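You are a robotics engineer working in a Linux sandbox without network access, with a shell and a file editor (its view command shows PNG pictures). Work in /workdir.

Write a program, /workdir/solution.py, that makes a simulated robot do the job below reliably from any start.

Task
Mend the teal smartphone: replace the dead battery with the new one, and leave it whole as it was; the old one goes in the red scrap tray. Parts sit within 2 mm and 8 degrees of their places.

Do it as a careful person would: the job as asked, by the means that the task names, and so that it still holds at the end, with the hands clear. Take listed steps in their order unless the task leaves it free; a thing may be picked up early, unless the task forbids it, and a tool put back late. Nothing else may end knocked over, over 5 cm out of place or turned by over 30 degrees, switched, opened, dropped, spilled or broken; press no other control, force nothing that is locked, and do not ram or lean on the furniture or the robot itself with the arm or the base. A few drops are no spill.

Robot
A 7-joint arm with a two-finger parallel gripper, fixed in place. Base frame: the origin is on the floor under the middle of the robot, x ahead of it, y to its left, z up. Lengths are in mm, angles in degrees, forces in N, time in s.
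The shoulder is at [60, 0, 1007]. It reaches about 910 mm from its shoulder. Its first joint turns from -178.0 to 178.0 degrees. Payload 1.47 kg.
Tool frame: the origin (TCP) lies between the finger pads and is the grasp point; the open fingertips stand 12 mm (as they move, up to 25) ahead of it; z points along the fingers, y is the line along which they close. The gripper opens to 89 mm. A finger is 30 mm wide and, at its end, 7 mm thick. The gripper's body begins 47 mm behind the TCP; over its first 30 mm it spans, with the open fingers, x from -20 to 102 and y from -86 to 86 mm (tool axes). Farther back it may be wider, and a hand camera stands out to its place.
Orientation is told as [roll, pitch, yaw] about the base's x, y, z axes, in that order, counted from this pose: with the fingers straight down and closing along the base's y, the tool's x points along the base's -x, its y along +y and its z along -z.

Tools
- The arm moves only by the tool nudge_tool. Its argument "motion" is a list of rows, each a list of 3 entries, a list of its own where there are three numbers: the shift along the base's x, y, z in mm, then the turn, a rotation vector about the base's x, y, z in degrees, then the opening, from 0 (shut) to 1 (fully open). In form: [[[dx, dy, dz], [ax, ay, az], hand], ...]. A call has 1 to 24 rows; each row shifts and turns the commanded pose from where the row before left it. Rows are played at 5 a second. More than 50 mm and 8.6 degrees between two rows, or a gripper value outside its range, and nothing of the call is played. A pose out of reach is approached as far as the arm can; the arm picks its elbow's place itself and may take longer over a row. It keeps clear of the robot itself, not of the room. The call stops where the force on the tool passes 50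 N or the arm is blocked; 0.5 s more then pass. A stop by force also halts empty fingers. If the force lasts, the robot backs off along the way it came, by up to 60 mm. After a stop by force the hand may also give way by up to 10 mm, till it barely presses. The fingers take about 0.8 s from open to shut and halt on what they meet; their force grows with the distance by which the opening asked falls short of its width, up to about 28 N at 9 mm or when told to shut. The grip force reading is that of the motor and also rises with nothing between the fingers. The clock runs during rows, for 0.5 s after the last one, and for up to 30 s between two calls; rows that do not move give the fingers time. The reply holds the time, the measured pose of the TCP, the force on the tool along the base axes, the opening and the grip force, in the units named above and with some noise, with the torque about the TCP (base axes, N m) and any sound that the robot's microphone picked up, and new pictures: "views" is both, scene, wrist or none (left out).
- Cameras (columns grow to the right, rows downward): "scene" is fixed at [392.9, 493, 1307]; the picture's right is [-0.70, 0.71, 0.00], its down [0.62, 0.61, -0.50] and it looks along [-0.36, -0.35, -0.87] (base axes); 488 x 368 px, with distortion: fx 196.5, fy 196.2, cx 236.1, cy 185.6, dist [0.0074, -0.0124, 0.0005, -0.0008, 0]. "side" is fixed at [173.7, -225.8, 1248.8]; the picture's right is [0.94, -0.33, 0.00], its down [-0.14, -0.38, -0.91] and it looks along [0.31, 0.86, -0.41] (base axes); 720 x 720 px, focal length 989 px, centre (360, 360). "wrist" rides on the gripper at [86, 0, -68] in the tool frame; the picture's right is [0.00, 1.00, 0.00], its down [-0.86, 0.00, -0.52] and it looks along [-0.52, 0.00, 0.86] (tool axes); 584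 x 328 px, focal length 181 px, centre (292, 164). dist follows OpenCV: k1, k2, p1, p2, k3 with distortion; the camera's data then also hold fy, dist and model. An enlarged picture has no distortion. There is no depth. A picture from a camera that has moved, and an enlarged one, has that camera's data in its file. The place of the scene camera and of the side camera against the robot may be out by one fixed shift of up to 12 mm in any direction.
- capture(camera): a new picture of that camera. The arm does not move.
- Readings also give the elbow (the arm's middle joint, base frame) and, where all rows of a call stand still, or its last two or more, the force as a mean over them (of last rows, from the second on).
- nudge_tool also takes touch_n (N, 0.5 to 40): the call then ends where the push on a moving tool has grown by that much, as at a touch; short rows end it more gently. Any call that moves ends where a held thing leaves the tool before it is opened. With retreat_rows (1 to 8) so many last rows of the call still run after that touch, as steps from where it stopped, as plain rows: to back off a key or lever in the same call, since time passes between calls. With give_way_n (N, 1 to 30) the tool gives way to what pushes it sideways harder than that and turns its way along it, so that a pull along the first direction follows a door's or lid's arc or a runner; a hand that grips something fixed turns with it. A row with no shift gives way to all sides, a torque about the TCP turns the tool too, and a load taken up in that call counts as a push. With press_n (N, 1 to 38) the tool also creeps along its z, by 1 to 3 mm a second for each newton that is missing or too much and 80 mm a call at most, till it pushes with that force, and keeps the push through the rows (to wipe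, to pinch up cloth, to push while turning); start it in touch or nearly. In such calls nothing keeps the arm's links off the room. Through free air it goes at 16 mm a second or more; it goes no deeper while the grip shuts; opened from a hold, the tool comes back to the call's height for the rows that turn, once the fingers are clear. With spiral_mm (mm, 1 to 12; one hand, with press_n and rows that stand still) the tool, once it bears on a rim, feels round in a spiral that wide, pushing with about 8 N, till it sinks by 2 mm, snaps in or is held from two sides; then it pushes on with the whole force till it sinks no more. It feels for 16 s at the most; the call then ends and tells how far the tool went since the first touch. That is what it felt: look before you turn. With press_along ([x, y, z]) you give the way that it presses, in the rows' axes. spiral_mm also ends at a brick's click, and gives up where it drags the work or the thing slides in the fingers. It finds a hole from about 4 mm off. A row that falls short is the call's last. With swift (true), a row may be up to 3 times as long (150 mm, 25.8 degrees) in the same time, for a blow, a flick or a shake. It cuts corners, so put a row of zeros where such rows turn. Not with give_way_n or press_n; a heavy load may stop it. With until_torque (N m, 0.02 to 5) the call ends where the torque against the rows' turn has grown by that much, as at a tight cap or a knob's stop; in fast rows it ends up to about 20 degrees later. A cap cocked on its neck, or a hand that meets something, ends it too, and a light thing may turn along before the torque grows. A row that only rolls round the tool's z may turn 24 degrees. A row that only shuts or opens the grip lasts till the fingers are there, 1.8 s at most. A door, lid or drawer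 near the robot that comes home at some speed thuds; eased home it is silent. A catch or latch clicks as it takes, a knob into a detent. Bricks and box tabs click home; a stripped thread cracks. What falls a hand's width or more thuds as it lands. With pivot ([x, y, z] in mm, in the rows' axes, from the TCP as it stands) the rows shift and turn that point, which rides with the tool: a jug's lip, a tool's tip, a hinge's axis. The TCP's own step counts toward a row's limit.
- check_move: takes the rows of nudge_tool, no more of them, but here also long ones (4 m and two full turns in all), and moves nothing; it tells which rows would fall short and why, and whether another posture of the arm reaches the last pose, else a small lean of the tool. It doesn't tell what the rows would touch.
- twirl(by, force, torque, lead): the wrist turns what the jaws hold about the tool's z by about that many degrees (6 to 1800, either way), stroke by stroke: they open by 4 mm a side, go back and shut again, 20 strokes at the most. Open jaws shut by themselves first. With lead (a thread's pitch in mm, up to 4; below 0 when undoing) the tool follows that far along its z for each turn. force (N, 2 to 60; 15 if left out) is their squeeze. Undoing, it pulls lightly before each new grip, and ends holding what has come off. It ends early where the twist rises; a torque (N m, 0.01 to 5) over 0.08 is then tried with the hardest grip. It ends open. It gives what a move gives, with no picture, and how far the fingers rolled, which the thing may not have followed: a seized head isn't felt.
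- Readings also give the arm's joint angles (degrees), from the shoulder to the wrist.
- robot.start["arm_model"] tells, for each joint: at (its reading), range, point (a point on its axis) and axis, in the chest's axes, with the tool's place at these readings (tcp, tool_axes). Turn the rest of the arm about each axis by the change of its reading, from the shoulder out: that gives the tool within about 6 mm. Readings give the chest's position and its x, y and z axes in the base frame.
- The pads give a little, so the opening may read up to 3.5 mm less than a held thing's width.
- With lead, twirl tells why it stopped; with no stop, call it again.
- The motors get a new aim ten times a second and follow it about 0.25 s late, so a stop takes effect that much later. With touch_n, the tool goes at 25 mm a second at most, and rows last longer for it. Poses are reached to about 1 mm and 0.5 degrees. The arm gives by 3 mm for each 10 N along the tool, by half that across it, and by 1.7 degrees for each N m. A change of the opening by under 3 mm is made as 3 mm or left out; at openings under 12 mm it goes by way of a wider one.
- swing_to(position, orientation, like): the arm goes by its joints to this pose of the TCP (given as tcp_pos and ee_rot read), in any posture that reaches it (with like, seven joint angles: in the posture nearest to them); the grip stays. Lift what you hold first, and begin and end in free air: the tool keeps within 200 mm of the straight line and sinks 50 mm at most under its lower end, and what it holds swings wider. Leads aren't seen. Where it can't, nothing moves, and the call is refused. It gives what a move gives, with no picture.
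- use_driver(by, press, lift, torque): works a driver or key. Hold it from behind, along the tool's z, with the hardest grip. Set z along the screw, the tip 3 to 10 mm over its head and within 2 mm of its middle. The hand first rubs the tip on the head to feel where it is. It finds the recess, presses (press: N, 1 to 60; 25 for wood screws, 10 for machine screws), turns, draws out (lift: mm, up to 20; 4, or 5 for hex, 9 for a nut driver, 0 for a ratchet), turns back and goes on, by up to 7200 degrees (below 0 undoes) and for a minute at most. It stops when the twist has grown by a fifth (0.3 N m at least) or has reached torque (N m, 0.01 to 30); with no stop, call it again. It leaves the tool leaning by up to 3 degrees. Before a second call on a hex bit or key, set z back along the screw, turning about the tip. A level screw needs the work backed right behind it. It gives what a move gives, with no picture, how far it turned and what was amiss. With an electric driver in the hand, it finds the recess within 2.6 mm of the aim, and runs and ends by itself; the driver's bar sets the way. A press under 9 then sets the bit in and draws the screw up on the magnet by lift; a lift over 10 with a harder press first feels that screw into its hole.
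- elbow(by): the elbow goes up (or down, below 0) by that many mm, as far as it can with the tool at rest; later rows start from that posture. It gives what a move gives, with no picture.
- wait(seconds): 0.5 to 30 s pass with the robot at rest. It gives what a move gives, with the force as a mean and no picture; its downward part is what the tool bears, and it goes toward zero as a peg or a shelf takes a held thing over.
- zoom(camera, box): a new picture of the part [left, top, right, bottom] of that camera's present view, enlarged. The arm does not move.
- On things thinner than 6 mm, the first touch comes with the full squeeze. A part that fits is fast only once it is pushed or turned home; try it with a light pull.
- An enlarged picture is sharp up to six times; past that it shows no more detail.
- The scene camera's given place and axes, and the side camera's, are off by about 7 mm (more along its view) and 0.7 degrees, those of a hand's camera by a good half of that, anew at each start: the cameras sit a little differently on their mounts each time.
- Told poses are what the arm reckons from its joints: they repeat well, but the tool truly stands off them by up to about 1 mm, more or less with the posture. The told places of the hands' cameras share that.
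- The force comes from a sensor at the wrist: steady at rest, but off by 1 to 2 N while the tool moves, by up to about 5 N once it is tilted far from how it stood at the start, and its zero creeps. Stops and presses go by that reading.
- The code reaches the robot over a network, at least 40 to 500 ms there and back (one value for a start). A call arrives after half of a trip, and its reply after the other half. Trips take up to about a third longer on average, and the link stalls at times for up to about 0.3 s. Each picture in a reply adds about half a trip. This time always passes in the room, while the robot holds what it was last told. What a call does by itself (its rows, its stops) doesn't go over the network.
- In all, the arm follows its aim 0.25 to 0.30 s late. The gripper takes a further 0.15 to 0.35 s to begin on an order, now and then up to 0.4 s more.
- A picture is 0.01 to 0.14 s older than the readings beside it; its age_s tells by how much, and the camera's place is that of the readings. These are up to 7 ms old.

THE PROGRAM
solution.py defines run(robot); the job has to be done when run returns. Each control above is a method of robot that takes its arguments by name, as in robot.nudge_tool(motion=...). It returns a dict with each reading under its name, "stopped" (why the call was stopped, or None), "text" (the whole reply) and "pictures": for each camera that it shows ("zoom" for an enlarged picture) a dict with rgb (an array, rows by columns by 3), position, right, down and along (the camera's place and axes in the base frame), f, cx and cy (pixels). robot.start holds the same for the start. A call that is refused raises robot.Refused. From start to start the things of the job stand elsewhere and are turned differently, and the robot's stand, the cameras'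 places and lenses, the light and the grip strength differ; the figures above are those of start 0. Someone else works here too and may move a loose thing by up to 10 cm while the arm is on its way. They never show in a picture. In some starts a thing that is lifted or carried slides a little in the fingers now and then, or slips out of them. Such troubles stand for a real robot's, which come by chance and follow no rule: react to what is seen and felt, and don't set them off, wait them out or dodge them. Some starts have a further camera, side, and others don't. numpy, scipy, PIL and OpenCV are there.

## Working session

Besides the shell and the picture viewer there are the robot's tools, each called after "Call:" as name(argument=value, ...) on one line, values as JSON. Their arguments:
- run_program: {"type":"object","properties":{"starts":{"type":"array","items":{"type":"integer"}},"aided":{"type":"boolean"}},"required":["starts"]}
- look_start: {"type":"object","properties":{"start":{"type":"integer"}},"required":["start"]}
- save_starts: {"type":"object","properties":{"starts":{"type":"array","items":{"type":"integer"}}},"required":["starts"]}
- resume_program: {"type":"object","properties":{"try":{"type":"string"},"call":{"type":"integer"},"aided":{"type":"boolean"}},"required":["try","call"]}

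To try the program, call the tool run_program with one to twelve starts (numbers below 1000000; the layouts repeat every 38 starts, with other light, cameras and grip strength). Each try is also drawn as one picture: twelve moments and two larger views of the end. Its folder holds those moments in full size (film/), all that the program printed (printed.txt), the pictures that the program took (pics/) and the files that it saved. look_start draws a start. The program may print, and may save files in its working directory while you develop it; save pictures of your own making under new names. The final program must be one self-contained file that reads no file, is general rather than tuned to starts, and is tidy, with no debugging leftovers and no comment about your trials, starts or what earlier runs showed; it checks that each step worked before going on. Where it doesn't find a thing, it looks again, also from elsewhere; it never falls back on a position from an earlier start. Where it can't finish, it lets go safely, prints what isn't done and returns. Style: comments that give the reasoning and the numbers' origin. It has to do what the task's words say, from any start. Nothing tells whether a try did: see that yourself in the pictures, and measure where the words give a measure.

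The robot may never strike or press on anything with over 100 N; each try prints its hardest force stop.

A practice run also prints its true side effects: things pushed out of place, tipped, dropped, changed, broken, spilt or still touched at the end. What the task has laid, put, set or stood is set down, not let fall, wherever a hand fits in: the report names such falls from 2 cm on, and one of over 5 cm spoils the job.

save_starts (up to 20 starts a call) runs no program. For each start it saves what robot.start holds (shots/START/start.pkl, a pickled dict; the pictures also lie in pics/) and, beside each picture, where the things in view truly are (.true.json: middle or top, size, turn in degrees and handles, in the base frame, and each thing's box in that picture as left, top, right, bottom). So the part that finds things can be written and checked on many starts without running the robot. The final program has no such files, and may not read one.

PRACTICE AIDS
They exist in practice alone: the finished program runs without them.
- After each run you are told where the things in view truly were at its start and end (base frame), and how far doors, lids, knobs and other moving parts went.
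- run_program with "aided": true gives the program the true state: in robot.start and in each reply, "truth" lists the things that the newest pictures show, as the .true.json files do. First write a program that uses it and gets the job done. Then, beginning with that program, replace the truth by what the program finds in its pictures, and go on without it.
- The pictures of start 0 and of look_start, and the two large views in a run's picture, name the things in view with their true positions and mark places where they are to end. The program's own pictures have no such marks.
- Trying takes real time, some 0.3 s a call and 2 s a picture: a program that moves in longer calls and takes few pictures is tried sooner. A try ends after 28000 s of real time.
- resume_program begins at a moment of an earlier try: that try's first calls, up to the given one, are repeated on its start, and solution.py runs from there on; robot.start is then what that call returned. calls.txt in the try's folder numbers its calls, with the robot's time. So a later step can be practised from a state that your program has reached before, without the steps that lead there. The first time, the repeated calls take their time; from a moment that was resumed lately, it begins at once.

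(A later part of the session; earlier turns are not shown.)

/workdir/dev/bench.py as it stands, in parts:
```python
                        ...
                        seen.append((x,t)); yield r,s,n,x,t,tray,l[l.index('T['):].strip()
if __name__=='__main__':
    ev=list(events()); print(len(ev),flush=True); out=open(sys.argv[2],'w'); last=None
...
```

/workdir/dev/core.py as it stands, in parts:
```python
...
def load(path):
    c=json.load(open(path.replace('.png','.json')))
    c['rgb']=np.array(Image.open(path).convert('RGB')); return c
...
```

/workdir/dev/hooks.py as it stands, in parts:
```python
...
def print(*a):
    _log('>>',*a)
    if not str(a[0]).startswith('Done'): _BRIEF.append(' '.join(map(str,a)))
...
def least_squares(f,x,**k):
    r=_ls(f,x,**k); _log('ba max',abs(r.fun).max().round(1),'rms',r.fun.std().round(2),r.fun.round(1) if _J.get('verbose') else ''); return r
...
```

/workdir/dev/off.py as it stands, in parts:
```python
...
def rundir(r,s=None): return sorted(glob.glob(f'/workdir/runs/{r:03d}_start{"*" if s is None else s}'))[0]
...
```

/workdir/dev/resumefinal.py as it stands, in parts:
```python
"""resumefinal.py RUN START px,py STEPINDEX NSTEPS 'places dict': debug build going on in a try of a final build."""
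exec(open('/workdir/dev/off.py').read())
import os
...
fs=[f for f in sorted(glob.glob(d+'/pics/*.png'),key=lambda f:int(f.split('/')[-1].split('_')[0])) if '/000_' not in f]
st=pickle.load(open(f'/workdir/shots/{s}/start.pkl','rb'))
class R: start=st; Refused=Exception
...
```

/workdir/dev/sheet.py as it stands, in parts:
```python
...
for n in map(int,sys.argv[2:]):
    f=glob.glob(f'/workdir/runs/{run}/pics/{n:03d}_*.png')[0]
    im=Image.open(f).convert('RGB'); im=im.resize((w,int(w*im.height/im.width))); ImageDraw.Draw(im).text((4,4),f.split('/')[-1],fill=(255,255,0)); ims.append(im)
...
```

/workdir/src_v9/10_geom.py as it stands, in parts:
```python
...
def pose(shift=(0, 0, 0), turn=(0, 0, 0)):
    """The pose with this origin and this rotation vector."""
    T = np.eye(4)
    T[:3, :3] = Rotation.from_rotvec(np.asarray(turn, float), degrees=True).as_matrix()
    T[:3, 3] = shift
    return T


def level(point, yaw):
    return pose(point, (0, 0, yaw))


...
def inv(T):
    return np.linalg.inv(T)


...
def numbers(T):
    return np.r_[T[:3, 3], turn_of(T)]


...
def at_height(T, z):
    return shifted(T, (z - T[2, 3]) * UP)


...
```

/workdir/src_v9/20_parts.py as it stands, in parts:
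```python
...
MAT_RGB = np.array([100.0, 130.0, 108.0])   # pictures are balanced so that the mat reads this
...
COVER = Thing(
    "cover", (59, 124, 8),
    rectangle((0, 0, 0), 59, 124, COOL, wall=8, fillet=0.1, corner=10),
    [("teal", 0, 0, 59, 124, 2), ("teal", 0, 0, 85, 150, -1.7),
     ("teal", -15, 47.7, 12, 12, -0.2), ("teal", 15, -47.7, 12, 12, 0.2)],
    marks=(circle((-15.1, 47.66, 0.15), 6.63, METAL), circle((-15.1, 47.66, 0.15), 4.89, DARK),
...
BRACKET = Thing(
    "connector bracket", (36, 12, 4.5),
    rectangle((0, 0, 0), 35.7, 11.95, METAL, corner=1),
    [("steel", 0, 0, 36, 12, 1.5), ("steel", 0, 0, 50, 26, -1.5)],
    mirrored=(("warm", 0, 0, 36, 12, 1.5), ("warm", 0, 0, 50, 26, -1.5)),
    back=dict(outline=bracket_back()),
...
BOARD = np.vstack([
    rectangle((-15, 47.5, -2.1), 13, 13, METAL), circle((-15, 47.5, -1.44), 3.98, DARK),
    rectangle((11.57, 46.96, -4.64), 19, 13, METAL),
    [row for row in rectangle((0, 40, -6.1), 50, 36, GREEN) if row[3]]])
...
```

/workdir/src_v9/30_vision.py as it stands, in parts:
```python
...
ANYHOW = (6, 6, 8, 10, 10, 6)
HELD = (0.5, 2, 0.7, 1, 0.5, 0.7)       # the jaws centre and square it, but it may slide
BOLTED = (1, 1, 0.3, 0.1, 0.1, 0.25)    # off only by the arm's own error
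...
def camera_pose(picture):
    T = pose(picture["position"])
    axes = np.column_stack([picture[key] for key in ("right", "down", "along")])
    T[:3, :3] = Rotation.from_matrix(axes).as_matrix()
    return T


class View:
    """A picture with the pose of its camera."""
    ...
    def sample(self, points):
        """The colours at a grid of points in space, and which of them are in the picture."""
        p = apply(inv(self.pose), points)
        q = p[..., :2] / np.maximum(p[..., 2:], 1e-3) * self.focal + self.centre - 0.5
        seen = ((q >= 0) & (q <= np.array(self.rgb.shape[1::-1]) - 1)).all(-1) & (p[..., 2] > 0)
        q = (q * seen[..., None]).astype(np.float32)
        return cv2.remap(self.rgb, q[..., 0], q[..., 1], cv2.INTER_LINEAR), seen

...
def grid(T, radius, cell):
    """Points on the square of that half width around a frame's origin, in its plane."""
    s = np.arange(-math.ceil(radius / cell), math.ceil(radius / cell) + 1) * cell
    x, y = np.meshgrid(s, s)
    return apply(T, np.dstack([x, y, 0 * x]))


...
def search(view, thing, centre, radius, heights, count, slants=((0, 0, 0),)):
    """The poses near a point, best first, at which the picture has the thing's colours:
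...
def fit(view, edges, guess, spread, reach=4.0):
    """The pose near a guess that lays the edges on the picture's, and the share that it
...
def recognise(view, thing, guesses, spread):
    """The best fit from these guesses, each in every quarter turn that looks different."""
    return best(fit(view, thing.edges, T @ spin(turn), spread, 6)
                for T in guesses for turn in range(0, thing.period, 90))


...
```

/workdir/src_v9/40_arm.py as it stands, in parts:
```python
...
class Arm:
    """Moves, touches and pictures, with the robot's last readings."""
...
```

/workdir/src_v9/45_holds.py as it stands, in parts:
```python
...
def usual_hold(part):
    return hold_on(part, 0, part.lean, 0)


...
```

```bash
cd /workdir && cat dev/off.py; ls runs/085_start7627/pics | grep -v json | awk -F_ '{printf "%s ", $0}' | cut -c1-6000; grep -n "zoom" runs/085_start7627/calls.txt | awk '{printf "%s ", $1}' | cut -d: -f2- | sed 's/[0-9]*://g' | cut -c1-3000
```

```text
import sys,time,json,pickle,glob
from PIL import Image
for f in ('10_geom','20_parts','30_vision','40_arm','45_holds','50_job'): exec(open(f'/workdir/src/{f}.py').read())
np.set_printoptions(precision=2, suppress=True, linewidth=200)
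def rundir(r,s=None): return sorted(glob.glob(f'/workdir/runs/{r:03d}_start{"*" if s is None else s}'))[0]
def views(r,s=None):
    d=rundir(r,s); out={}
    fs=[f for f in sorted(glob.glob(d+'/pics/*.png'),key=lambda f:int(f.split('/')[-1].split('_')[0])) if '/000_' not in f and 'scene' not in f and 'side' not in f]
    vs=pickle.load(open(d+'/views.pkl','rb')); fs=fs[len(fs)-len(vs):] if len(fs)==len(vs)+1 else fs
    for f,(n,hand,at,gains) in zip(fs,vs):
        f=[f]
        c=json.load(open(f[0].replace('.png','.json'))); c['rgb']=np.array(Image.open(f[0]).convert('RGB'))
        v=View(c,at,gains); v.hand=hand; v.file=f[0]; out[n]=v
    return out
def phone(r,s=None):
    ls=[l for l in open(rundir(r,s)+"/log.txt") if " calib [" in l]
    if not ls: return phone(r-1,s) if glob.glob(f"/workdir/runs/{r-1:03d}_start{s}") else phone(49,s)
    l=ls[-1]
    x=[float(a) for a in l.split('[')[1].split(']')[0].split()]
    return level(x[:3],x[5])
def project(v,P):
    p=apply(inv(v.pose),P); return p[:,:2]/p[:,2:]*v.focal+v.centre
def draw(v,edges,T,scale=1,reach=1.5,gain=1):
    im=cv2.resize(np.clip(v.rgb*gain,0,255).astype(np.uint8),None,fx=scale,fy=scale)
    p,m,al,_=silhouette(edges,T,v.eye); px=np.linalg.norm(p-v.eye,axis=1).mean()/v.focal
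    off,st=match(v,p,m,al,edges[:,7:],reach,px)
    for q,q2,o,s in zip(project(v,p)*scale,project(v,p+off[:,None]*m)*scale,off,st):
        ok=s>7 and abs(o)<max(.3,px)
        cv2.circle(im,(int(q[0]),int(q[1])),1,(0,255,0) if ok else (255,0,255),-1)
        if not ok and s>7: cv2.circle(im,(int(q2[0]),int(q2[1])),1,(255,255,0),-1)
    return im,off,st
def save(ims,n=2,f='/workdir/pics/a.png'):
    ims=list(ims)
    while len(ims)%n: ims.append(ims[0]*0)
    Image.fromarray(np.vstack([np.hstack(ims[i:i+n]) for i in range(0,len(ims),n)])).save(f)
def sides(v,T,e,reach):
    p,m,al,_=silhouette(e,T,v.eye); px=np.linalg.norm(p-v.eye,axis=1).mean()/v.focal
    off,st=match(v,p,m,al,e[:,7:],reach,px); out=(e[:,3:5]@T[:3,:2].T); off=off/(m*out).sum(1)
    r=[]
    for n in ((-1,0),(1,0),(0,1),(0,-1)):
        k=(e[:,3]==n[0])&(e[:,4]==n[1])
        if k.any(): r.append(f'{np.median((e[k,:2]@np.abs(n))+off[k]*sum(n)):6.2f}({np.median(st[k]):3.0f})')
    return ' '.join(r)
def events(kind,part,runs):
    """(run, start, call, numbers) of the log lines of that kind."""
    for r in runs:
        for d in sorted(glob.glob(f'/workdir/runs/{r:03d}_start*')):
            s=int(d.split('start')[-1])
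            for l in open(d+'/log.txt'):
                if f' {kind} {part} [' in l:
                    yield r,s,int(l.split('#')[1].split()[0]),np.array(l.split('[')[1].split(']')[0].split(),float)
_V={}
def view(r,s,n):
    if (r,s) not in _V: _V.clear(); _V[r,s]=views(r,s)
    return _V[r,s][n]
000_scene.png 000_side.png 000_wrist.png 002_wrist.png 003_zoom.png 004_zoom.png 005_zoom.png 007_scene.png 009_wrist.png 010_zoom.png 016_wrist.png 018_wrist.png 019_zoom.png 022_zoom.png 025_zoom.png 027_zoom.png 030_zoom.png 032_zoom.png 044_wrist.png 046_wrist.png 048_wrist.png 051_zoom.png 070_zoom.png 081_zoom.png 083_wrist.png 086_wrist.png 088_wrist.png 090_zoom.png 1005_zoom.png 1006_zoom.png 1027_zoom.png 1028_zoom.png 1045_zoom.png 1046_zoom.png 1067_zoom.png 1077_zoom.png 1081_wrist.png 1083_wrist.png 1085_wrist.png 1087_zoom.png 1088_wrist.png 1100_zoom.png 1101_zoom.png 110_zoom.png 1117_zoom.png 1118_zoom.png 1122_zoom.png 1133_zoom.png 1137_wrist.png 1139_wrist.png 1141_wrist.png 1143_zoom.png 1144_wrist.png 1160_zoom.png 1161_zoom.png 1181_zoom.png 1182_zoom.png 1197_zoom.png 1198_zoom.png 120_zoom.png 1218_zoom.png 1219_zoom.png 1235_zoom.png 1236_zoom.png 123_wrist.png 1251_zoom.png 125_wrist.png 1262_zoom.png 1265_wrist.png 1267_wrist.png 1269_wrist.png 1271_zoom.png 1272_wrist.png 127_wrist.png 1294_zoom.png 1295_zoom.png 129_zoom.png 1313_zoom.png 1314_zoom.png 1334_zoom.png 1335_zoom.png 1355_zoom.png 1356_zoom.png 1375_zoom.png 1376_zoom.png 1396_zoom.png 1407_zoom.png 1410_wrist.png 1412_wrist.png 1414_wrist.png 1416_zoom.png 1417_wrist.png 1428_zoom.png 1429_zoom.png 1450_zoom.png 1451_zoom.png 1481_zoom.png 1482_zoom.png 1492_wrist.png 1495_wrist.png 1497_wrist.png 1499_zoom.png 1500_wrist.png 1517_zoom.png 1518_zoom.png 152_zoom.png 1540_zoom.png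 1541_zoom.png 1552_wrist.png 1554_wrist.png 1556_wrist.png 1558_zoom.png 1559_wrist.png 1561_zoom.png 1563_wrist.png 1565_wrist.png 1567_wrist.png 1569_zoom.png 1570_wrist.png 1587_zoom.png 1589_zoom.png 1617_zoom.png 1627_wrist.png 1629_wrist.png 1632_wrist.png 1634_zoom.png 1636_wrist.png 166_zoom.png 171_wrist.png 173_wrist.png 175_wrist.png 177_zoom.png 189_wrist.png 192_zoom.png 202_wrist.png 204_wrist.png 206_wrist.png 208_zoom.png 211_wrist.png 213_wrist.png 215_wrist.png 217_wrist.png 219_zoom.png 222_zoom.png 225_zoom.png 226_wrist.png 249_zoom.png 250_zoom.png 277_zoom.png 278_zoom.png 289_wrist.png 291_wrist.png 293_wrist.png 295_zoom.png 296_wrist.png 317_zoom.png 318_zoom.png 332_zoom.png 333_zoom.png 354_zoom.png 355_zoom.png 376_zoom.png 377_zoom.png 396_zoom.png 397_zoom.png 420_zoom.png 431_zoom.png 434_wrist.png 436_wrist.png 438_wrist.png 440_zoom.png 441_wrist.png 462_zoom.png 463_zoom.png 484_zoom.png 485_zoom.png 506_zoom.png 507_zoom.png 524_zoom.png 525_zoom.png 546_zoom.png 547_zoom.png 567_zoom.png 577_zoom.png 581_wrist.png 583_wrist.png 585_wrist.png 588_zoom.png 589_wrist.png 610_zoom.png 611_zoom.png 635_zoom.png 636_zoom.png 654_zoom.png 655_zoom.png 676_zoom.png 677_zoom.png 696_zoom.png 697_zoom.png 715_zoom.png 725_zoom.png 729_wrist.png 731_wrist.png 733_wrist.png 735_zoom.png 736_wrist.png 755_zoom.png 756_zoom.png 760_zoom.png 771_wrist.png 773_zoom.png 776_wrist.png 778_wrist.png 780_wrist.png 782_zoom.png 783_wrist.png 796_zoom.png 797_zoom.png 812_zoom.png 813_zoom.png 833_zoom.png 834_zoom.png 850_zoom.png 851_zoom.png 855_zoom.png 865_wrist.png 867_zoom.png 870_wrist.png 872_wrist.png 874_wrist.png 876_zoom.png 877_wrist.png 889_zoom.png 890_zoom.png 910_zoom.png 911_zoom.png 932_zoom.png 933_zoom.png 937_zoom.png 947_zoom.png 951_wrist.png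 953_wrist.png 955_wrist.png 957_zoom.png 958_wrist.png 973_zoom.png 974_zoom.png 988_zoom.png 989_zoom.png 
3 4 5 9 16 18 20 22 24 26 41 56 65 73 89 98 106 126 138 148 161 176 186 188 190 213 214 239 240 256 276 277 291 292 312 313 333 334 352 353 375 385 394 415 416 436 437 457 458 475 476 496 497 516 526 536 558 559 582 583 601 602 622 623 641 642 660 670 679 699 700 704 716 725 738 739 754 755 775 776 791 792 796 808 817 829 830 850 851 871 872 876 886 896 911 912 926 927 943 944 964 965 982 983 1004 1014 1023 1036 1037 1053 1054 1058 1068 1078 1095 1096 1116 1117 1131 1132 1152 1153 1169 1170 1185 1195 1204 1227 1228 1246 1247 1266 1267 1287 1288 1307 1308 1328 1338 1347 1359 1360 1381 1382 1411 1412 1429 1447 1448 1470 1471 1487 1490 1498 1516 1518 1546 1562 
```

Call:
save_starts(starts=[7627])

```text
shots/7627: start.pkl, pics/000_scene.true.json, pics/000_wrist.true.json, pics/000_side.true.json
```

```bash
cd /workdir && python3 - <<'E'
import json
d=json.load(open('shots/7627/pics/000_scene.true.json'))
print(json.dumps(d)[:2500])
E
cat src/20_parts.py
```

```text
{"time_s": 0.0, "things": [{"name": "new battery", "centre": [429.0, 456.0, 754.0], "size": [42.0, 71.0, 5.0], "yaw": 50.0, "tilt": 0, "foot_top_z": [752.0, 757.0], "box": [173, 240, 196, 254]}, {"name": "smartphone cover", "centre": [389.0, 615.0, 775.0], "size": [59.0, 124.0, 8.0], "yaw": 45.0, "tilt": 0, "foot_top_z": [771.0, 779.0], "box": [203, 267, 248, 293]}, {"name": "red scrap tray", "top": [237.0, 548.0, 744.0], "size": [114.0, 104.0], "yaw": 45.0}, {"name": "door lever", "centre": [-236.0, 573.0, 1021.0], "handles": [[-202.0, 496.0, 1022.0]], "moves": "turns", "axis": [0.71, -0.71, 0.0], "pivot": [-194.0, 587.0, 1020.0], "now": -0.0, "shut_open": [0.0, 40.0], "box": [352, 84, 383, 121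]}, {"name": "door", "centre": [-440.0, 369.0, 999.0], "handles": [[-191.0, 505.0, 978.0]], "moves": "turns", "axis": [0.0, 0.0, -1.0], "pivot": [-700.0, 75.0, 1000.0], "now": 0.0, "shut_open": [0.0, 100.0], "box": [289, -17, 498, 200]}, {"name": "scrap tray", "centre": [237.0, 548.0, 752.0], "size": [120.0, 110.0, 25.0], "yaw": 45.0, "tilt": 0, "foot_top_z": [740.0, 765.0], "box": [231, 211, 266, 251]}]}
# --------------------------------------------------------------------------
# The things of the job. Each has its origin in the middle of its top face, y
# toward the phone's camera end, z up. All sizes were measured on the parts, in
# close pictures from several sides and by touch.
# --------------------------------------------------------------------------

MAT_RGB = np.array([100.0, 130.0, 108.0])   # pictures are balanced so that the mat reads this

# For finding things roughly: hue and its tolerance, range of saturation, least brightness.
# Glare adds white, which lowers the saturation but keeps the hue.
COLOURS = {
    "mat": (137, 25, 0.10, 0.40, 0),
    "teal": (183, 18, 0.17, 1, 0),
    "blue": (222, 16, 0.25, 1, 0),
    "orange": (25, 9, 0.30, 1, 0),
    "red": (2, 11, 0.35, 1, 0),
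    "grey": (0, 180, 0, 0.14, 0),
    "steel": (0, 180, 0, 0.16, 78),     # the dark grey plastics mostly read less
    "warm": (40, 62, 0.16, 1, 55),      # steel that mirrors the red tray, and some of the mat
}

# For finding edges exactly: mixes of R, G and B that are higher inside a shape than outside.
COOL = (-1, 0, 1)           # teal or blue against anything else
WARM = (1, -0.5, -0.5)      # red against anything else
METAL = (1, -1, 0.3)        # any grey against green; the mat reads 0 in light and shade alike
GREEN = (-1, 1, 0)
DARK = (-0.6, -0.4, 0)
AMBER = (0.3, 0.7, -1)      # orange, against the red tray too
RED = (1, -0.3, 0)          # red, white or copper (even in glare) against dark grey or blue
LIGHT = (0.5, 0.5, 0.5)     # plain brightness


def rectangle(centre, width, length, mix, wall=0.0, fillet=0.0, corner=1.5):
    """Edge points on a level rectangle, each as x, y, z, outward x and y, height of the
    wall under it, radius of its fillet, colour mix. Corners are left out. The number of
    points grows with the root of a side's length, so that short edges keep their say."""
    rows = []
    for nx, ny in ((-1, 0), (1, 0), (0, 1), (0, -1)):
        half = (length if nx else width) / 2 - corner
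        for s in np.linspace(-half, half, round(3 * math.sqrt(half))):
            point = np.add(centre, (nx * width / 2 + s * ny, ny * length / 2 + s * nx, 0))
            rows.append([*point, nx, ny, wall, fillet, *mix])
    return np.array(rows)


def circle(centre, radius, mix):
    """Edge points on a level circle, in the same form."""
    angles = np.linspace(0, 2 * np.pi, round(9 * math.sqrt(radius)), endpoint=False)
    return np.array([[*np.add(centre, (radius * c, radius * s, 0)), c, s, 0, 0, *mix]
                     for c, s in zip(np.cos(angles), np.sin(angles))])


@dataclass(eq=False)
class Thing:
    """A thing's size and look, and how it is handled. The weights of its patches are such
    that the right colours score about 1 and any one plain colour about 0."""

    name: str
    size: tuple                 # width (the jaws take it across this), length, height
    outline: np.ndarray         # edges that show whichever side is up
    patches: list               # colour, x, y, width, length, weight: its rough look from above
    mirrored: tuple = ()        # further patches for when it lies aslant and mirrors other things
    marks: tuple = ()           # edges that show only with its face up
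    back: dict = None           # the fields that differ when it lies face down
    period: int = 360           # it looks the same when turned by this
    tab: float = 0              # how far a tab stands out at its end
    seat: tuple = (0, 0, 0)     # its origin in the phone's frame
    gate: tuple = ((0, 0, 0), 0)    # shift and yaw from its seat by which it leaves and comes back
    depth: float = 0            # fingertips go this far below its top, 1.2 mm short of the floor
    lean: float = 0             # of the hand, about the jaws' line
    room: float = 0             # how far along it the fingers may sit off the middle in the phone
    snap: float = 0             # the most it is pushed to make its clips catch; 0: it has none

    @property
    def edges(self):
        return np.vstack([self.outline, *self.marks])

    @cached_property
    def looks(self):
        """The thing face up and face down; in the latter its back is taken for its top."""
        return self, replace(self, **self.back)

    def corners(self, margin=0.0):
        """Of the box around it, tab included."""
        w, l, h = self.size
        return np.array(list(product((-w / 2 - margin, w / 2 + margin),
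                                     (-l / 2 - margin, l / 2 + self.tab + margin), (0, -h))))


def plain(colour, width, length):
    """Patches for a rectangle of one colour with none of that colour around it."""
    whole = (width + 20) * (length + 20)
    weight = 1 / (1 - width * length / whole)
    return [(colour, 0, 0, width, length, weight),
            (colour, 0, 0, width + 20, length + 20, -weight)]


def battery_tab(side):
    """The orange tab as seen from the battery's face (1) or its back (-1)."""
    edges = rectangle((5.95 * side, 35.6, min(side, 0)), 10, 13.2, AMBER, corner=1)
    return edges[edges[:, 4] > -1]          # its near end runs into the cell


def bracket_back():
    """The bracket from below: a thin plate with a foot at each end. The steps from foot to
    plate are all that tells this side from the other, so they count twice."""
    plate = rectangle((0, 0, -3.3), 28, 11.95, METAL, corner=1)
    feet = np.vstack([rectangle((x, 0, 0), 4, 11.95, METAL, corner=1) for x in (-15.85, 15.85)])
    steps = feet[:, 0] * feet[:, 3] < 0
    feet[steps, 7:] = LIGHT
    return np.vstack([plate[plate[:, 4] != 0], feet, feet[steps]])


# The phone's frame is that of its seated cover. The cover passes the phone's edge end first:
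# should it slip there, it is least likely to roll over. Push fits need up to 30 N.
COVER = Thing(
    "cover", (59, 124, 8),
    rectangle((0, 0, 0), 59, 124, COOL, wall=8, fillet=0.1, corner=10),
    [("teal", 0, 0, 59, 124, 2), ("teal", 0, 0, 85, 150, -1.7),
     ("teal", -15, 47.7, 12, 12, -0.2), ("teal", 15, -47.7, 12, 12, 0.2)],
    marks=(circle((-15.1, 47.66, 0.15), 6.63, METAL), circle((-15.1, 47.66, 0.15), 4.89, DARK),
           circle((-3.06, 47.68, 0), 2.12, METAL)),
    back=dict(patches=plain("teal", 59, 124), marks=(), period=180),
    gate=((0, -140, 0), 0), depth=6.5, room=15, snap=36)

# The closed phone from afar: the cover, with mat around it.
PHONE = replace(COVER, patches=COVER.patches + [("mat", 0, 0, 170, 230, 0.8)])

COIL = Thing(
    "coil plate", (48, 50, 6),
    rectangle((0, 0, 0), 48, 50, DARK, wall=1.2, corner=2),
    [("orange", 0, 0, 34, 34, 1.6), ("orange", 0, 0, 13, 13, -0.5),
     ("orange", 0, 0, 60, 60, -0.9), ("mat", 0, 0, 48, 50, -1)],
    marks=(circle((0, 0, 0), 20.05, RED), circle((0, 0, 0), 8.84, np.negative(RED))),
    back=dict(patches=plain("grey", 48, 50), marks=()),
    period=180, seat=(0, -12.6, -1.9), depth=4.8, room=8)

# Upright fingers (30 mm wide) would stand on the battery and the camera module. Leaned by
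# 30 degrees, only a corner of each goes down, into the 6 mm gap between the bracket's ribs.
# It passes the phone's edge broadside, so that it overhangs the edge for the shortest way.
BRACKET = Thing(
    "connector bracket", (36, 12, 4.5),
    rectangle((0, 0, 0), 35.7, 11.95, METAL, corner=1),
    [("steel", 0, 0, 36, 12, 1.5), ("steel", 0, 0, 50, 26, -1.5)],
    mirrored=(("warm", 0, 0, 36, 12, 1.5), ("warm", 0, 0, 50, 26, -1.5)),
    back=dict(outline=bracket_back()),
    period=180, seat=(0, 26.5, -1.8), gate=((0, 0, 0), -90),
    depth=3.4, lean=30, room=1.2, snap=26)

TAB_ON_FACE, TAB_ON_BACK = (("orange", x, 35.6, 10, 13, 0.3) for x in (6, -6))

DEAD_BATTERY = Thing(
    "dead battery", (42, 58, 4.6),
    rectangle((0, 0, 0), 42, 58, DARK, wall=4.6, fillet=0.75, corner=8),
    [TAB_ON_FACE, ("red", 0, -9.55, 30, 12, 0.7), ("red", 0, 0, 42, 58, -0.5),
     ("grey", 0, 0, 42, 58, 0.45), ("grey", 0, -9.55, 30, 12, -0.3), ("blue", 0, 0, 42, 58, -1)],
    marks=(battery_tab(1), rectangle((0, -9.55, 0), 30.6, 12.1, RED, corner=1)),
    back=dict(patches=[*plain("grey", 42, 58), TAB_ON_BACK, ("blue", 0, 0, 42, 58, -1)],
              marks=(battery_tab(-1),)),
    tab=13.2, seat=(0, -12.6, -3.6), depth=3.3, room=3.5)

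NEW_BATTERY = replace(
    DEAD_BATTERY, name="new battery",
    outline=rectangle((0, 0, 0), 42, 58, COOL, wall=4.6, fillet=0.75, corner=2),
    patches=[TAB_ON_FACE, ("blue", 0, 0, 42, 58, 1.7), ("blue", 0, 0, 62, 78, -1.4)],
    marks=(battery_tab(1), rectangle((0, -15.75, 0), 26.85, 10.8, RED, corner=1)),
    back=dict(patches=[*plain("blue", 42, 58), TAB_ON_BACK], marks=(battery_tab(-1),)))

TRAY = Thing(
    "scrap tray", (120, 110, 25),
    rectangle((0, 0, 0), 120, 110, WARM, wall=14, fillet=1, corner=15),
    [("red", 0, 0, 120, 110, 2.3), ("red", 0, 0, 160, 150, -2.3)],
    period=180)

# What stays in the open phone, in the phone's frame: camera module, lens, shield, board edges.
BOARD = np.vstack([
    rectangle((-15, 47.5, -2.1), 13, 13, METAL), circle((-15, 47.5, -1.44), 3.98, DARK),
    rectangle((11.57, 46.96, -4.64), 19, 13, METAL),
    [row for row in rectangle((0, 40, -6.1), 50, 36, GREEN) if row[3]]])

BENCH = 740                 # a usual bench height; only a first guess for the search
PHONE_HEIGHT = 39           # of the cover's top over the mat, in its fixture
FOOT_PLATE = (96, 170)      # of the fixture
# Blocks in the phone's frame, each as x, y, width, length, and height over the mat: foot plate,
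# open phone, clamps; then board, shield, battery, speaker and camera module.
FIXTURE = [(0, 0, *FOOT_PLATE, 8), (0, 0, 62, 126, 31), (0, 0, 42, 184, 31),
           (0, 39, 50, 38, 33), (11.6, 47, 19, 13, 34.4), (0, -12.6, 42, 58, 35.4),
           (0, -50.5, 48, 15, 36), (-15, 47.5, 13, 13, 37.5)]
TRAY_FLOOR = 4              # over the mat
TRAY_WALL = 5               # it is no thicker than this
CLUTTER = 10                # the parts and the battery rest are about this high
LEAFLET = 115               # it stands over 20 mm farther back than this y, and leans 7 mm in 10
```

```bash
cd /workdir && cat > dev/b7627.py <<'E'
exec(open('/workdir/dev/off.py').read())
r,s=85,7627; px,py=389,615; d=rundir(r,s)
def pic(f):
    c=json.load(open(f.replace('.png','.json'))); c['rgb']=np.array(Image.open(f).convert('RGB')); return c
F=lambda n:glob.glob(d+f'/pics/{n:03d}_*.png')[0]
st=pickle.load(open(f'/workdir/shots/{s}/start.pkl','rb'))
class R: start=st; Refused=Exception
told=Arm(R()).camera; P=level((px,py,779),45)
c=pic(F(16)); v=View(c,camera_pose(c))
points=grid(at_height(P,740),130,4); rgb,seen=v.sample(points)
ring=seen&(np.linalg.norm(points-points.mean((0,1)),axis=-1)>100); g=rgb[...,1]/(rgb[...,[0,2]].mean(-1)+1)
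gains=MAT_RGB/np.median(rgb[ring&(g>np.median(g[ring]))],axis=0)
hands,seen=[],[]
for n in (22,25,27,30,32):
    c=pic(F(n)); v=View(c,camera_pose(c),gains)
    T,q=recognise(v,COVER,search(v,COVER,P[:3,3],25,779+np.array([-10,0,10]),1)[:2],(8,8,15,1,1,5)); print(n,q)
    hands.append(v.pose@inv(told)); seen.append(inv(v.pose)@fit(v,COVER.edges,T,ANYHOW,1)[0])
sc=np.array([.2,.2,.3,.12,.25,.2])
def mis(x):
    cam,ph=told@pose(x[:3],x[3:6]),level((*x[6:8],779),x[8])
    return np.r_[np.ravel([numbers(inv(ph)@h@cam@T) for h,T in zip(hands,seen)]/sc),x[3:6]/.5]
x=least_squares(mis,np.r_[np.zeros(6),px,py,45]).x; print(x,abs(mis(x)).max(),gains)
cam,P=told@pose(x[:3],x[3:6]),level((*x[6:8],779),x[8])
def V(n):
    c=pic(F(n)); hand=camera_pose(c)@inv(told); v=View(c,hand@cam,gains); v.hand=hand; return v
if __name__=='__main__':
  hold=usual_hold(BRACKET)
  for a in (317,332,354,376,396,462,484,506,524,546,610,635,654,676,696,755,796,812,833,850,889,910,932,973,988,1005,1027,1045,1100,1117,1160,1181,1197,1218,1235,1294,1313,1334,1355,1375,1428,1450):
    v=V(a); B,q=fit(v,BOARD,P,BOLTED,1.5); w=V(a+1)
    exp=w.hand@inv(hold.hand); T,q2=fit(w,BRACKET.edges,exp,HELD,1.5)
    print(a,'board',numbers(inv(P)@B)[[0,1,2,5]],round(q,2),'grip',numbers(inv(exp)@T),round(q2,2))
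E
python3 dev/b7627.py
```

```text
22 1.0
25 0.9603174603174603
27 0.9126984126984127
30 0.9047619047619048
32 0.9126984126984127
[ -0.52  -5.12  -8.1   -0.19   0.29  -0.14 389.05 615.08  44.87] 1.9487480384126314 [0.87 0.89 0.83]
317 board [ 0.6  -1.24  0.14 -0.  ] 0.78 grip [-0.26 -0.09  0.05 -0.27 -0.02 -0.25] 0.82
332 board [ 0.66 -1.28  0.17  0.02] 0.81 grip [-0.26 -0.18 -0.02 -0.18 -0.02 -0.24] 0.89
354 board [ 0.62 -1.11  0.14 -0.03] 0.8 grip [-0.27 -0.17  0.02 -0.21 -0.02 -0.23] 0.87
376 board [ 0.52 -1.    0.16 -0.  ] 0.81 grip [-0.27 -0.03 -0.03 -0.12 -0.05 -0.43] 0.82
396 board [ 0.88 -1.34  0.12 -0.03] 0.75 grip [-0.25  0.01 -0.   -0.2  -0.03 -0.27] 0.79
462 board [ 0.66 -1.07  0.18 -0.01] 0.79 grip [-0.26 -0.03  0.04 -0.24 -0.01 -0.2 ] 0.79
484 board [ 0.69 -1.1   0.14  0.01] 0.8 grip [-0.25 -0.11  0.01 -0.25 -0.02 -0.28] 0.87
506 board [ 0.66 -1.25  0.15 -0.01] 0.81 grip [-0.26 -0.11 -0.05 -0.15 -0.02 -0.27] 0.87
524 board [ 0.8  -1.26  0.11 -0.02] 0.77 grip [-0.25 -0.07  0.   -0.25  0.   -0.15] 0.82
546 board [ 0.59 -1.04  0.15  0.01] 0.77 grip [-0.26 -0.07  0.04 -0.29 -0.02 -0.22] 0.87
610 board [ 0.67 -1.39  0.12  0.03] 0.75 grip [-0.26  0.24  0.02 -0.23  0.   -0.12] 0.82
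635 board [ 0.63 -1.31  0.12  0.04] 0.8 grip [-0.26  0.15 -0.02 -0.19  0.01 -0.1 ] 0.89
654 board [ 0.69 -1.43  0.14 -0.01] 0.78 grip [-0.26  0.22  0.05 -0.3   0.02 -0.06] 0.82
676 board [ 0.69 -1.36  0.19 -0.01] 0.8 grip [-0.23  0.22  0.1  -0.3   0.02 -0.05] 0.82
696 board [ 0.65 -1.37  0.16  0.01] 0.81 grip [-0.24  0.24  0.1  -0.32  0.02 -0.01] 0.79
755 board [ 0.68 -1.2   0.13 -0.02] 0.75 grip [-0.   -0.02  0.11 -0.2  -0.06 -0.38] 0.71
796 board [ 0.78 -1.17  0.2   0.  ] 0.79 grip [-0.02  0.13  0.04 -0.09 -0.03 -0.16] 0.74
812 board [ 0.53 -1.2   0.16 -0.01] 0.79 grip [-0.03  0.09 -0.03  0.02 -0.02 -0.15] 0.79
833 board [ 0.62 -1.13  0.14  0.01] 0.8 grip [-0.01  0.11  0.03 -0.09 -0.04 -0.21] 0.76
850 board [ 0.67 -1.23  0.15 -0.02] 0.8 grip [-0.    0.13  0.04 -0.09 -0.04 -0.21] 0.74
889 board [ 0.5  -1.2   0.18  0.02] 0.78 grip [ 0.09 -0.07  0.02 -0.06 -0.05 -0.27] 0.71
910 board [ 0.62 -1.14  0.14  0.01] 0.79 grip [ 0.11 -0.12 -0.1   0.12 -0.05 -0.29] 0.82
932 board [ 0.73 -1.02  0.12 -0.01] 0.77 grip [ 0.09 -0.11 -0.04  0.02 -0.05 -0.28] 0.74
973 board [ 0.66 -1.24  0.15  0.  ] 0.81 grip [-0.01 -0.13  0.03 -0.07 -0.01 -0.06] 0.71
988 board [ 0.74 -1.3   0.12 -0.01] 0.74 grip [ 0.   -0.09  0.06 -0.11  0.01 -0.  ] 0.71
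1005 board [ 0.75 -1.44  0.2  -0.02] 0.79 grip [-0.01 -0.12 -0.05  0.06 -0.02 -0.11] 0.71
1027 board [ 0.49 -1.54  0.12 -0.01] 0.77 grip [ 0.   -0.13 -0.04  0.05 -0.02 -0.08] 0.79
1045 board [ 0.85 -1.32  0.12 -0.04] 0.78 grip [-0.03 -0.15 -0.09  0.13 -0.02 -0.12] 0.82
1100 board [ 0.57 -1.06  0.18 -0.01] 0.77 grip [-0.01 -0.27  0.06 -0.11 -0.05 -0.29] 0.68
1117 board [ 0.51 -1.18  0.13 -0.05] 0.77 grip [ 0.   -0.3  -0.01  0.   -0.06 -0.32] 0.82
1160 board [ 0.71 -1.32  0.12 -0.03] 0.74 grip [-0.25 -0.05 -0.02 -0.2  -0.   -0.18] 0.79
1181 board [ 0.52 -1.42  0.16 -0.01] 0.78 grip [-0.25 -0.1  -0.06 -0.08 -0.03 -0.31] 0.87
1197 board [ 0.46 -1.34  0.15  0.  ] 0.77 grip [-0.25 -0.06 -0.03 -0.19 -0.   -0.16] 0.82
1218 board [ 0.75 -1.4   0.15 -0.01] 0.79 grip [-0.25 -0.05 -0.01 -0.19 -0.02 -0.25] 0.79
1235 board [ 0.71 -1.28  0.09 -0.02] 0.78 grip [-0.24 -0.05 -0.02 -0.2  -0.02 -0.26] 0.87
1294 board [ 0.5  -1.06  0.12  0.02] 0.78 grip [-0.04 -0.97  0.04 -0.04 -0.04 -0.29] 0.76
1313 board [ 0.53 -1.15  0.12  0.01] 0.75 grip [-0.01 -0.98 -0.01  0.03 -0.02 -0.2 ] 0.66
1334 board [ 0.77 -1.22  0.17 -0.01] 0.78 grip [-0.05 -1.04 -0.03  0.07 -0.04 -0.29] 0.79
1355 board [ 0.54 -1.14  0.14 -0.01] 0.75 grip [ 0.01 -0.97 -0.01  0.05 -0.03 -0.22] 0.76
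1375 board [ 0.75 -1.36  0.15 -0.01] 0.77 grip [-0.01 -0.95  0.04 -0.03 -0.03 -0.21] 0.74
1428 board [ 0.68 -1.1   0.14 -0.04] 0.76 grip [ 0.18 -0.53 -0.02 -0.   -0.04 -0.19] 0.66
1450 board [ 0.62 -1.04  0.15  0.01] 0.81 grip [ 0.09 -0.58 -0.05  0.08 -0.02 -0.16] 0.76
```

```bash
cd /workdir && sed -n 236,258p runs/085_start7627/calls.txt; cat dev/build.sh; ls dev; sed -n 1,80p dev/debug.py 2>/dev/null; grep -n "SLIDING_FORCE =" -B2 -A2 src/*.py
```

```text
236 367.4 s nudge_tool
237 369.2 s nudge_tool
238 370.3 s nudge_tool
239 370.5 s zoom
240 370.9 s zoom
241 372.3 s nudge_tool
242 374.5 s nudge_tool
243 375.6 s nudge_tool
244 377.6 s nudge_tool
245 379.3 s nudge_tool
246 380.9 s nudge_tool
247 382.2 s nudge_tool
248 384.3 s nudge_tool
249 386.1 s nudge_tool
250 386.3 s capture
251 388.1 s nudge_tool
252 388.4 s capture
253 390.5 s nudge_tool
254 390.7 s capture
255 395.6 s nudge_tool
256 395.9 s zoom
257 396.2 s capture
258 398.2 s nudge_tool
#!/bin/sh
cd /workdir
cat src/*.py > solution.py
[ "$1" = final ] || cat dev/hooks.py >> solution.py
python3 -m py_compile solution.py
b5026.py
b7627.py
ba.py
bench.py
br.py
build.sh
chg.py
chg2.py
cmp.py
core.py
crop.py
drops.py
e1.py
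e2.py
e3.py
e4.py
e5.py
e6.py
e7.py
e8.py
e9.py
ed.py
edge.py
edgebuild.sh
fk.py
holdv.py
hooks.py
inside.py
lg.sh
lib0.py
mapv.py
measure.py
metro.py
mont.py
moves.py
off.py
onphone.py
onphonebuild.sh
onstat.py
resume5026.sh
resumebuild.py
resumefinal.py
room.py
s1.py
s2.py
s3.py
s4.py
sheet.py
sl.py
sl2.py
slipbuild.sh
slips.py
st.py
stand.py
standbuild.sh
sunk.py
t1.py
t2.py
t3.py
t4.py
t5.py
t6.py
tight.py
twoview.py
vis.py
zm.py
src/40_arm.py-13-REACH = 640                 # of the wrist from the shoulder; the arm is stretched at 649 mm
src/40_arm.py-14-NEUTRAL = 455               # with the hand this far out and high up, the upper arm stands upright
src/40_arm.py:15:SLIDING_FORCE = 6           # twice what a part without clips needs to slide into its seat
src/40_arm.py-16-STILL = (np.zeros(3), np.zeros(3))
src/40_arm.py-17-
```

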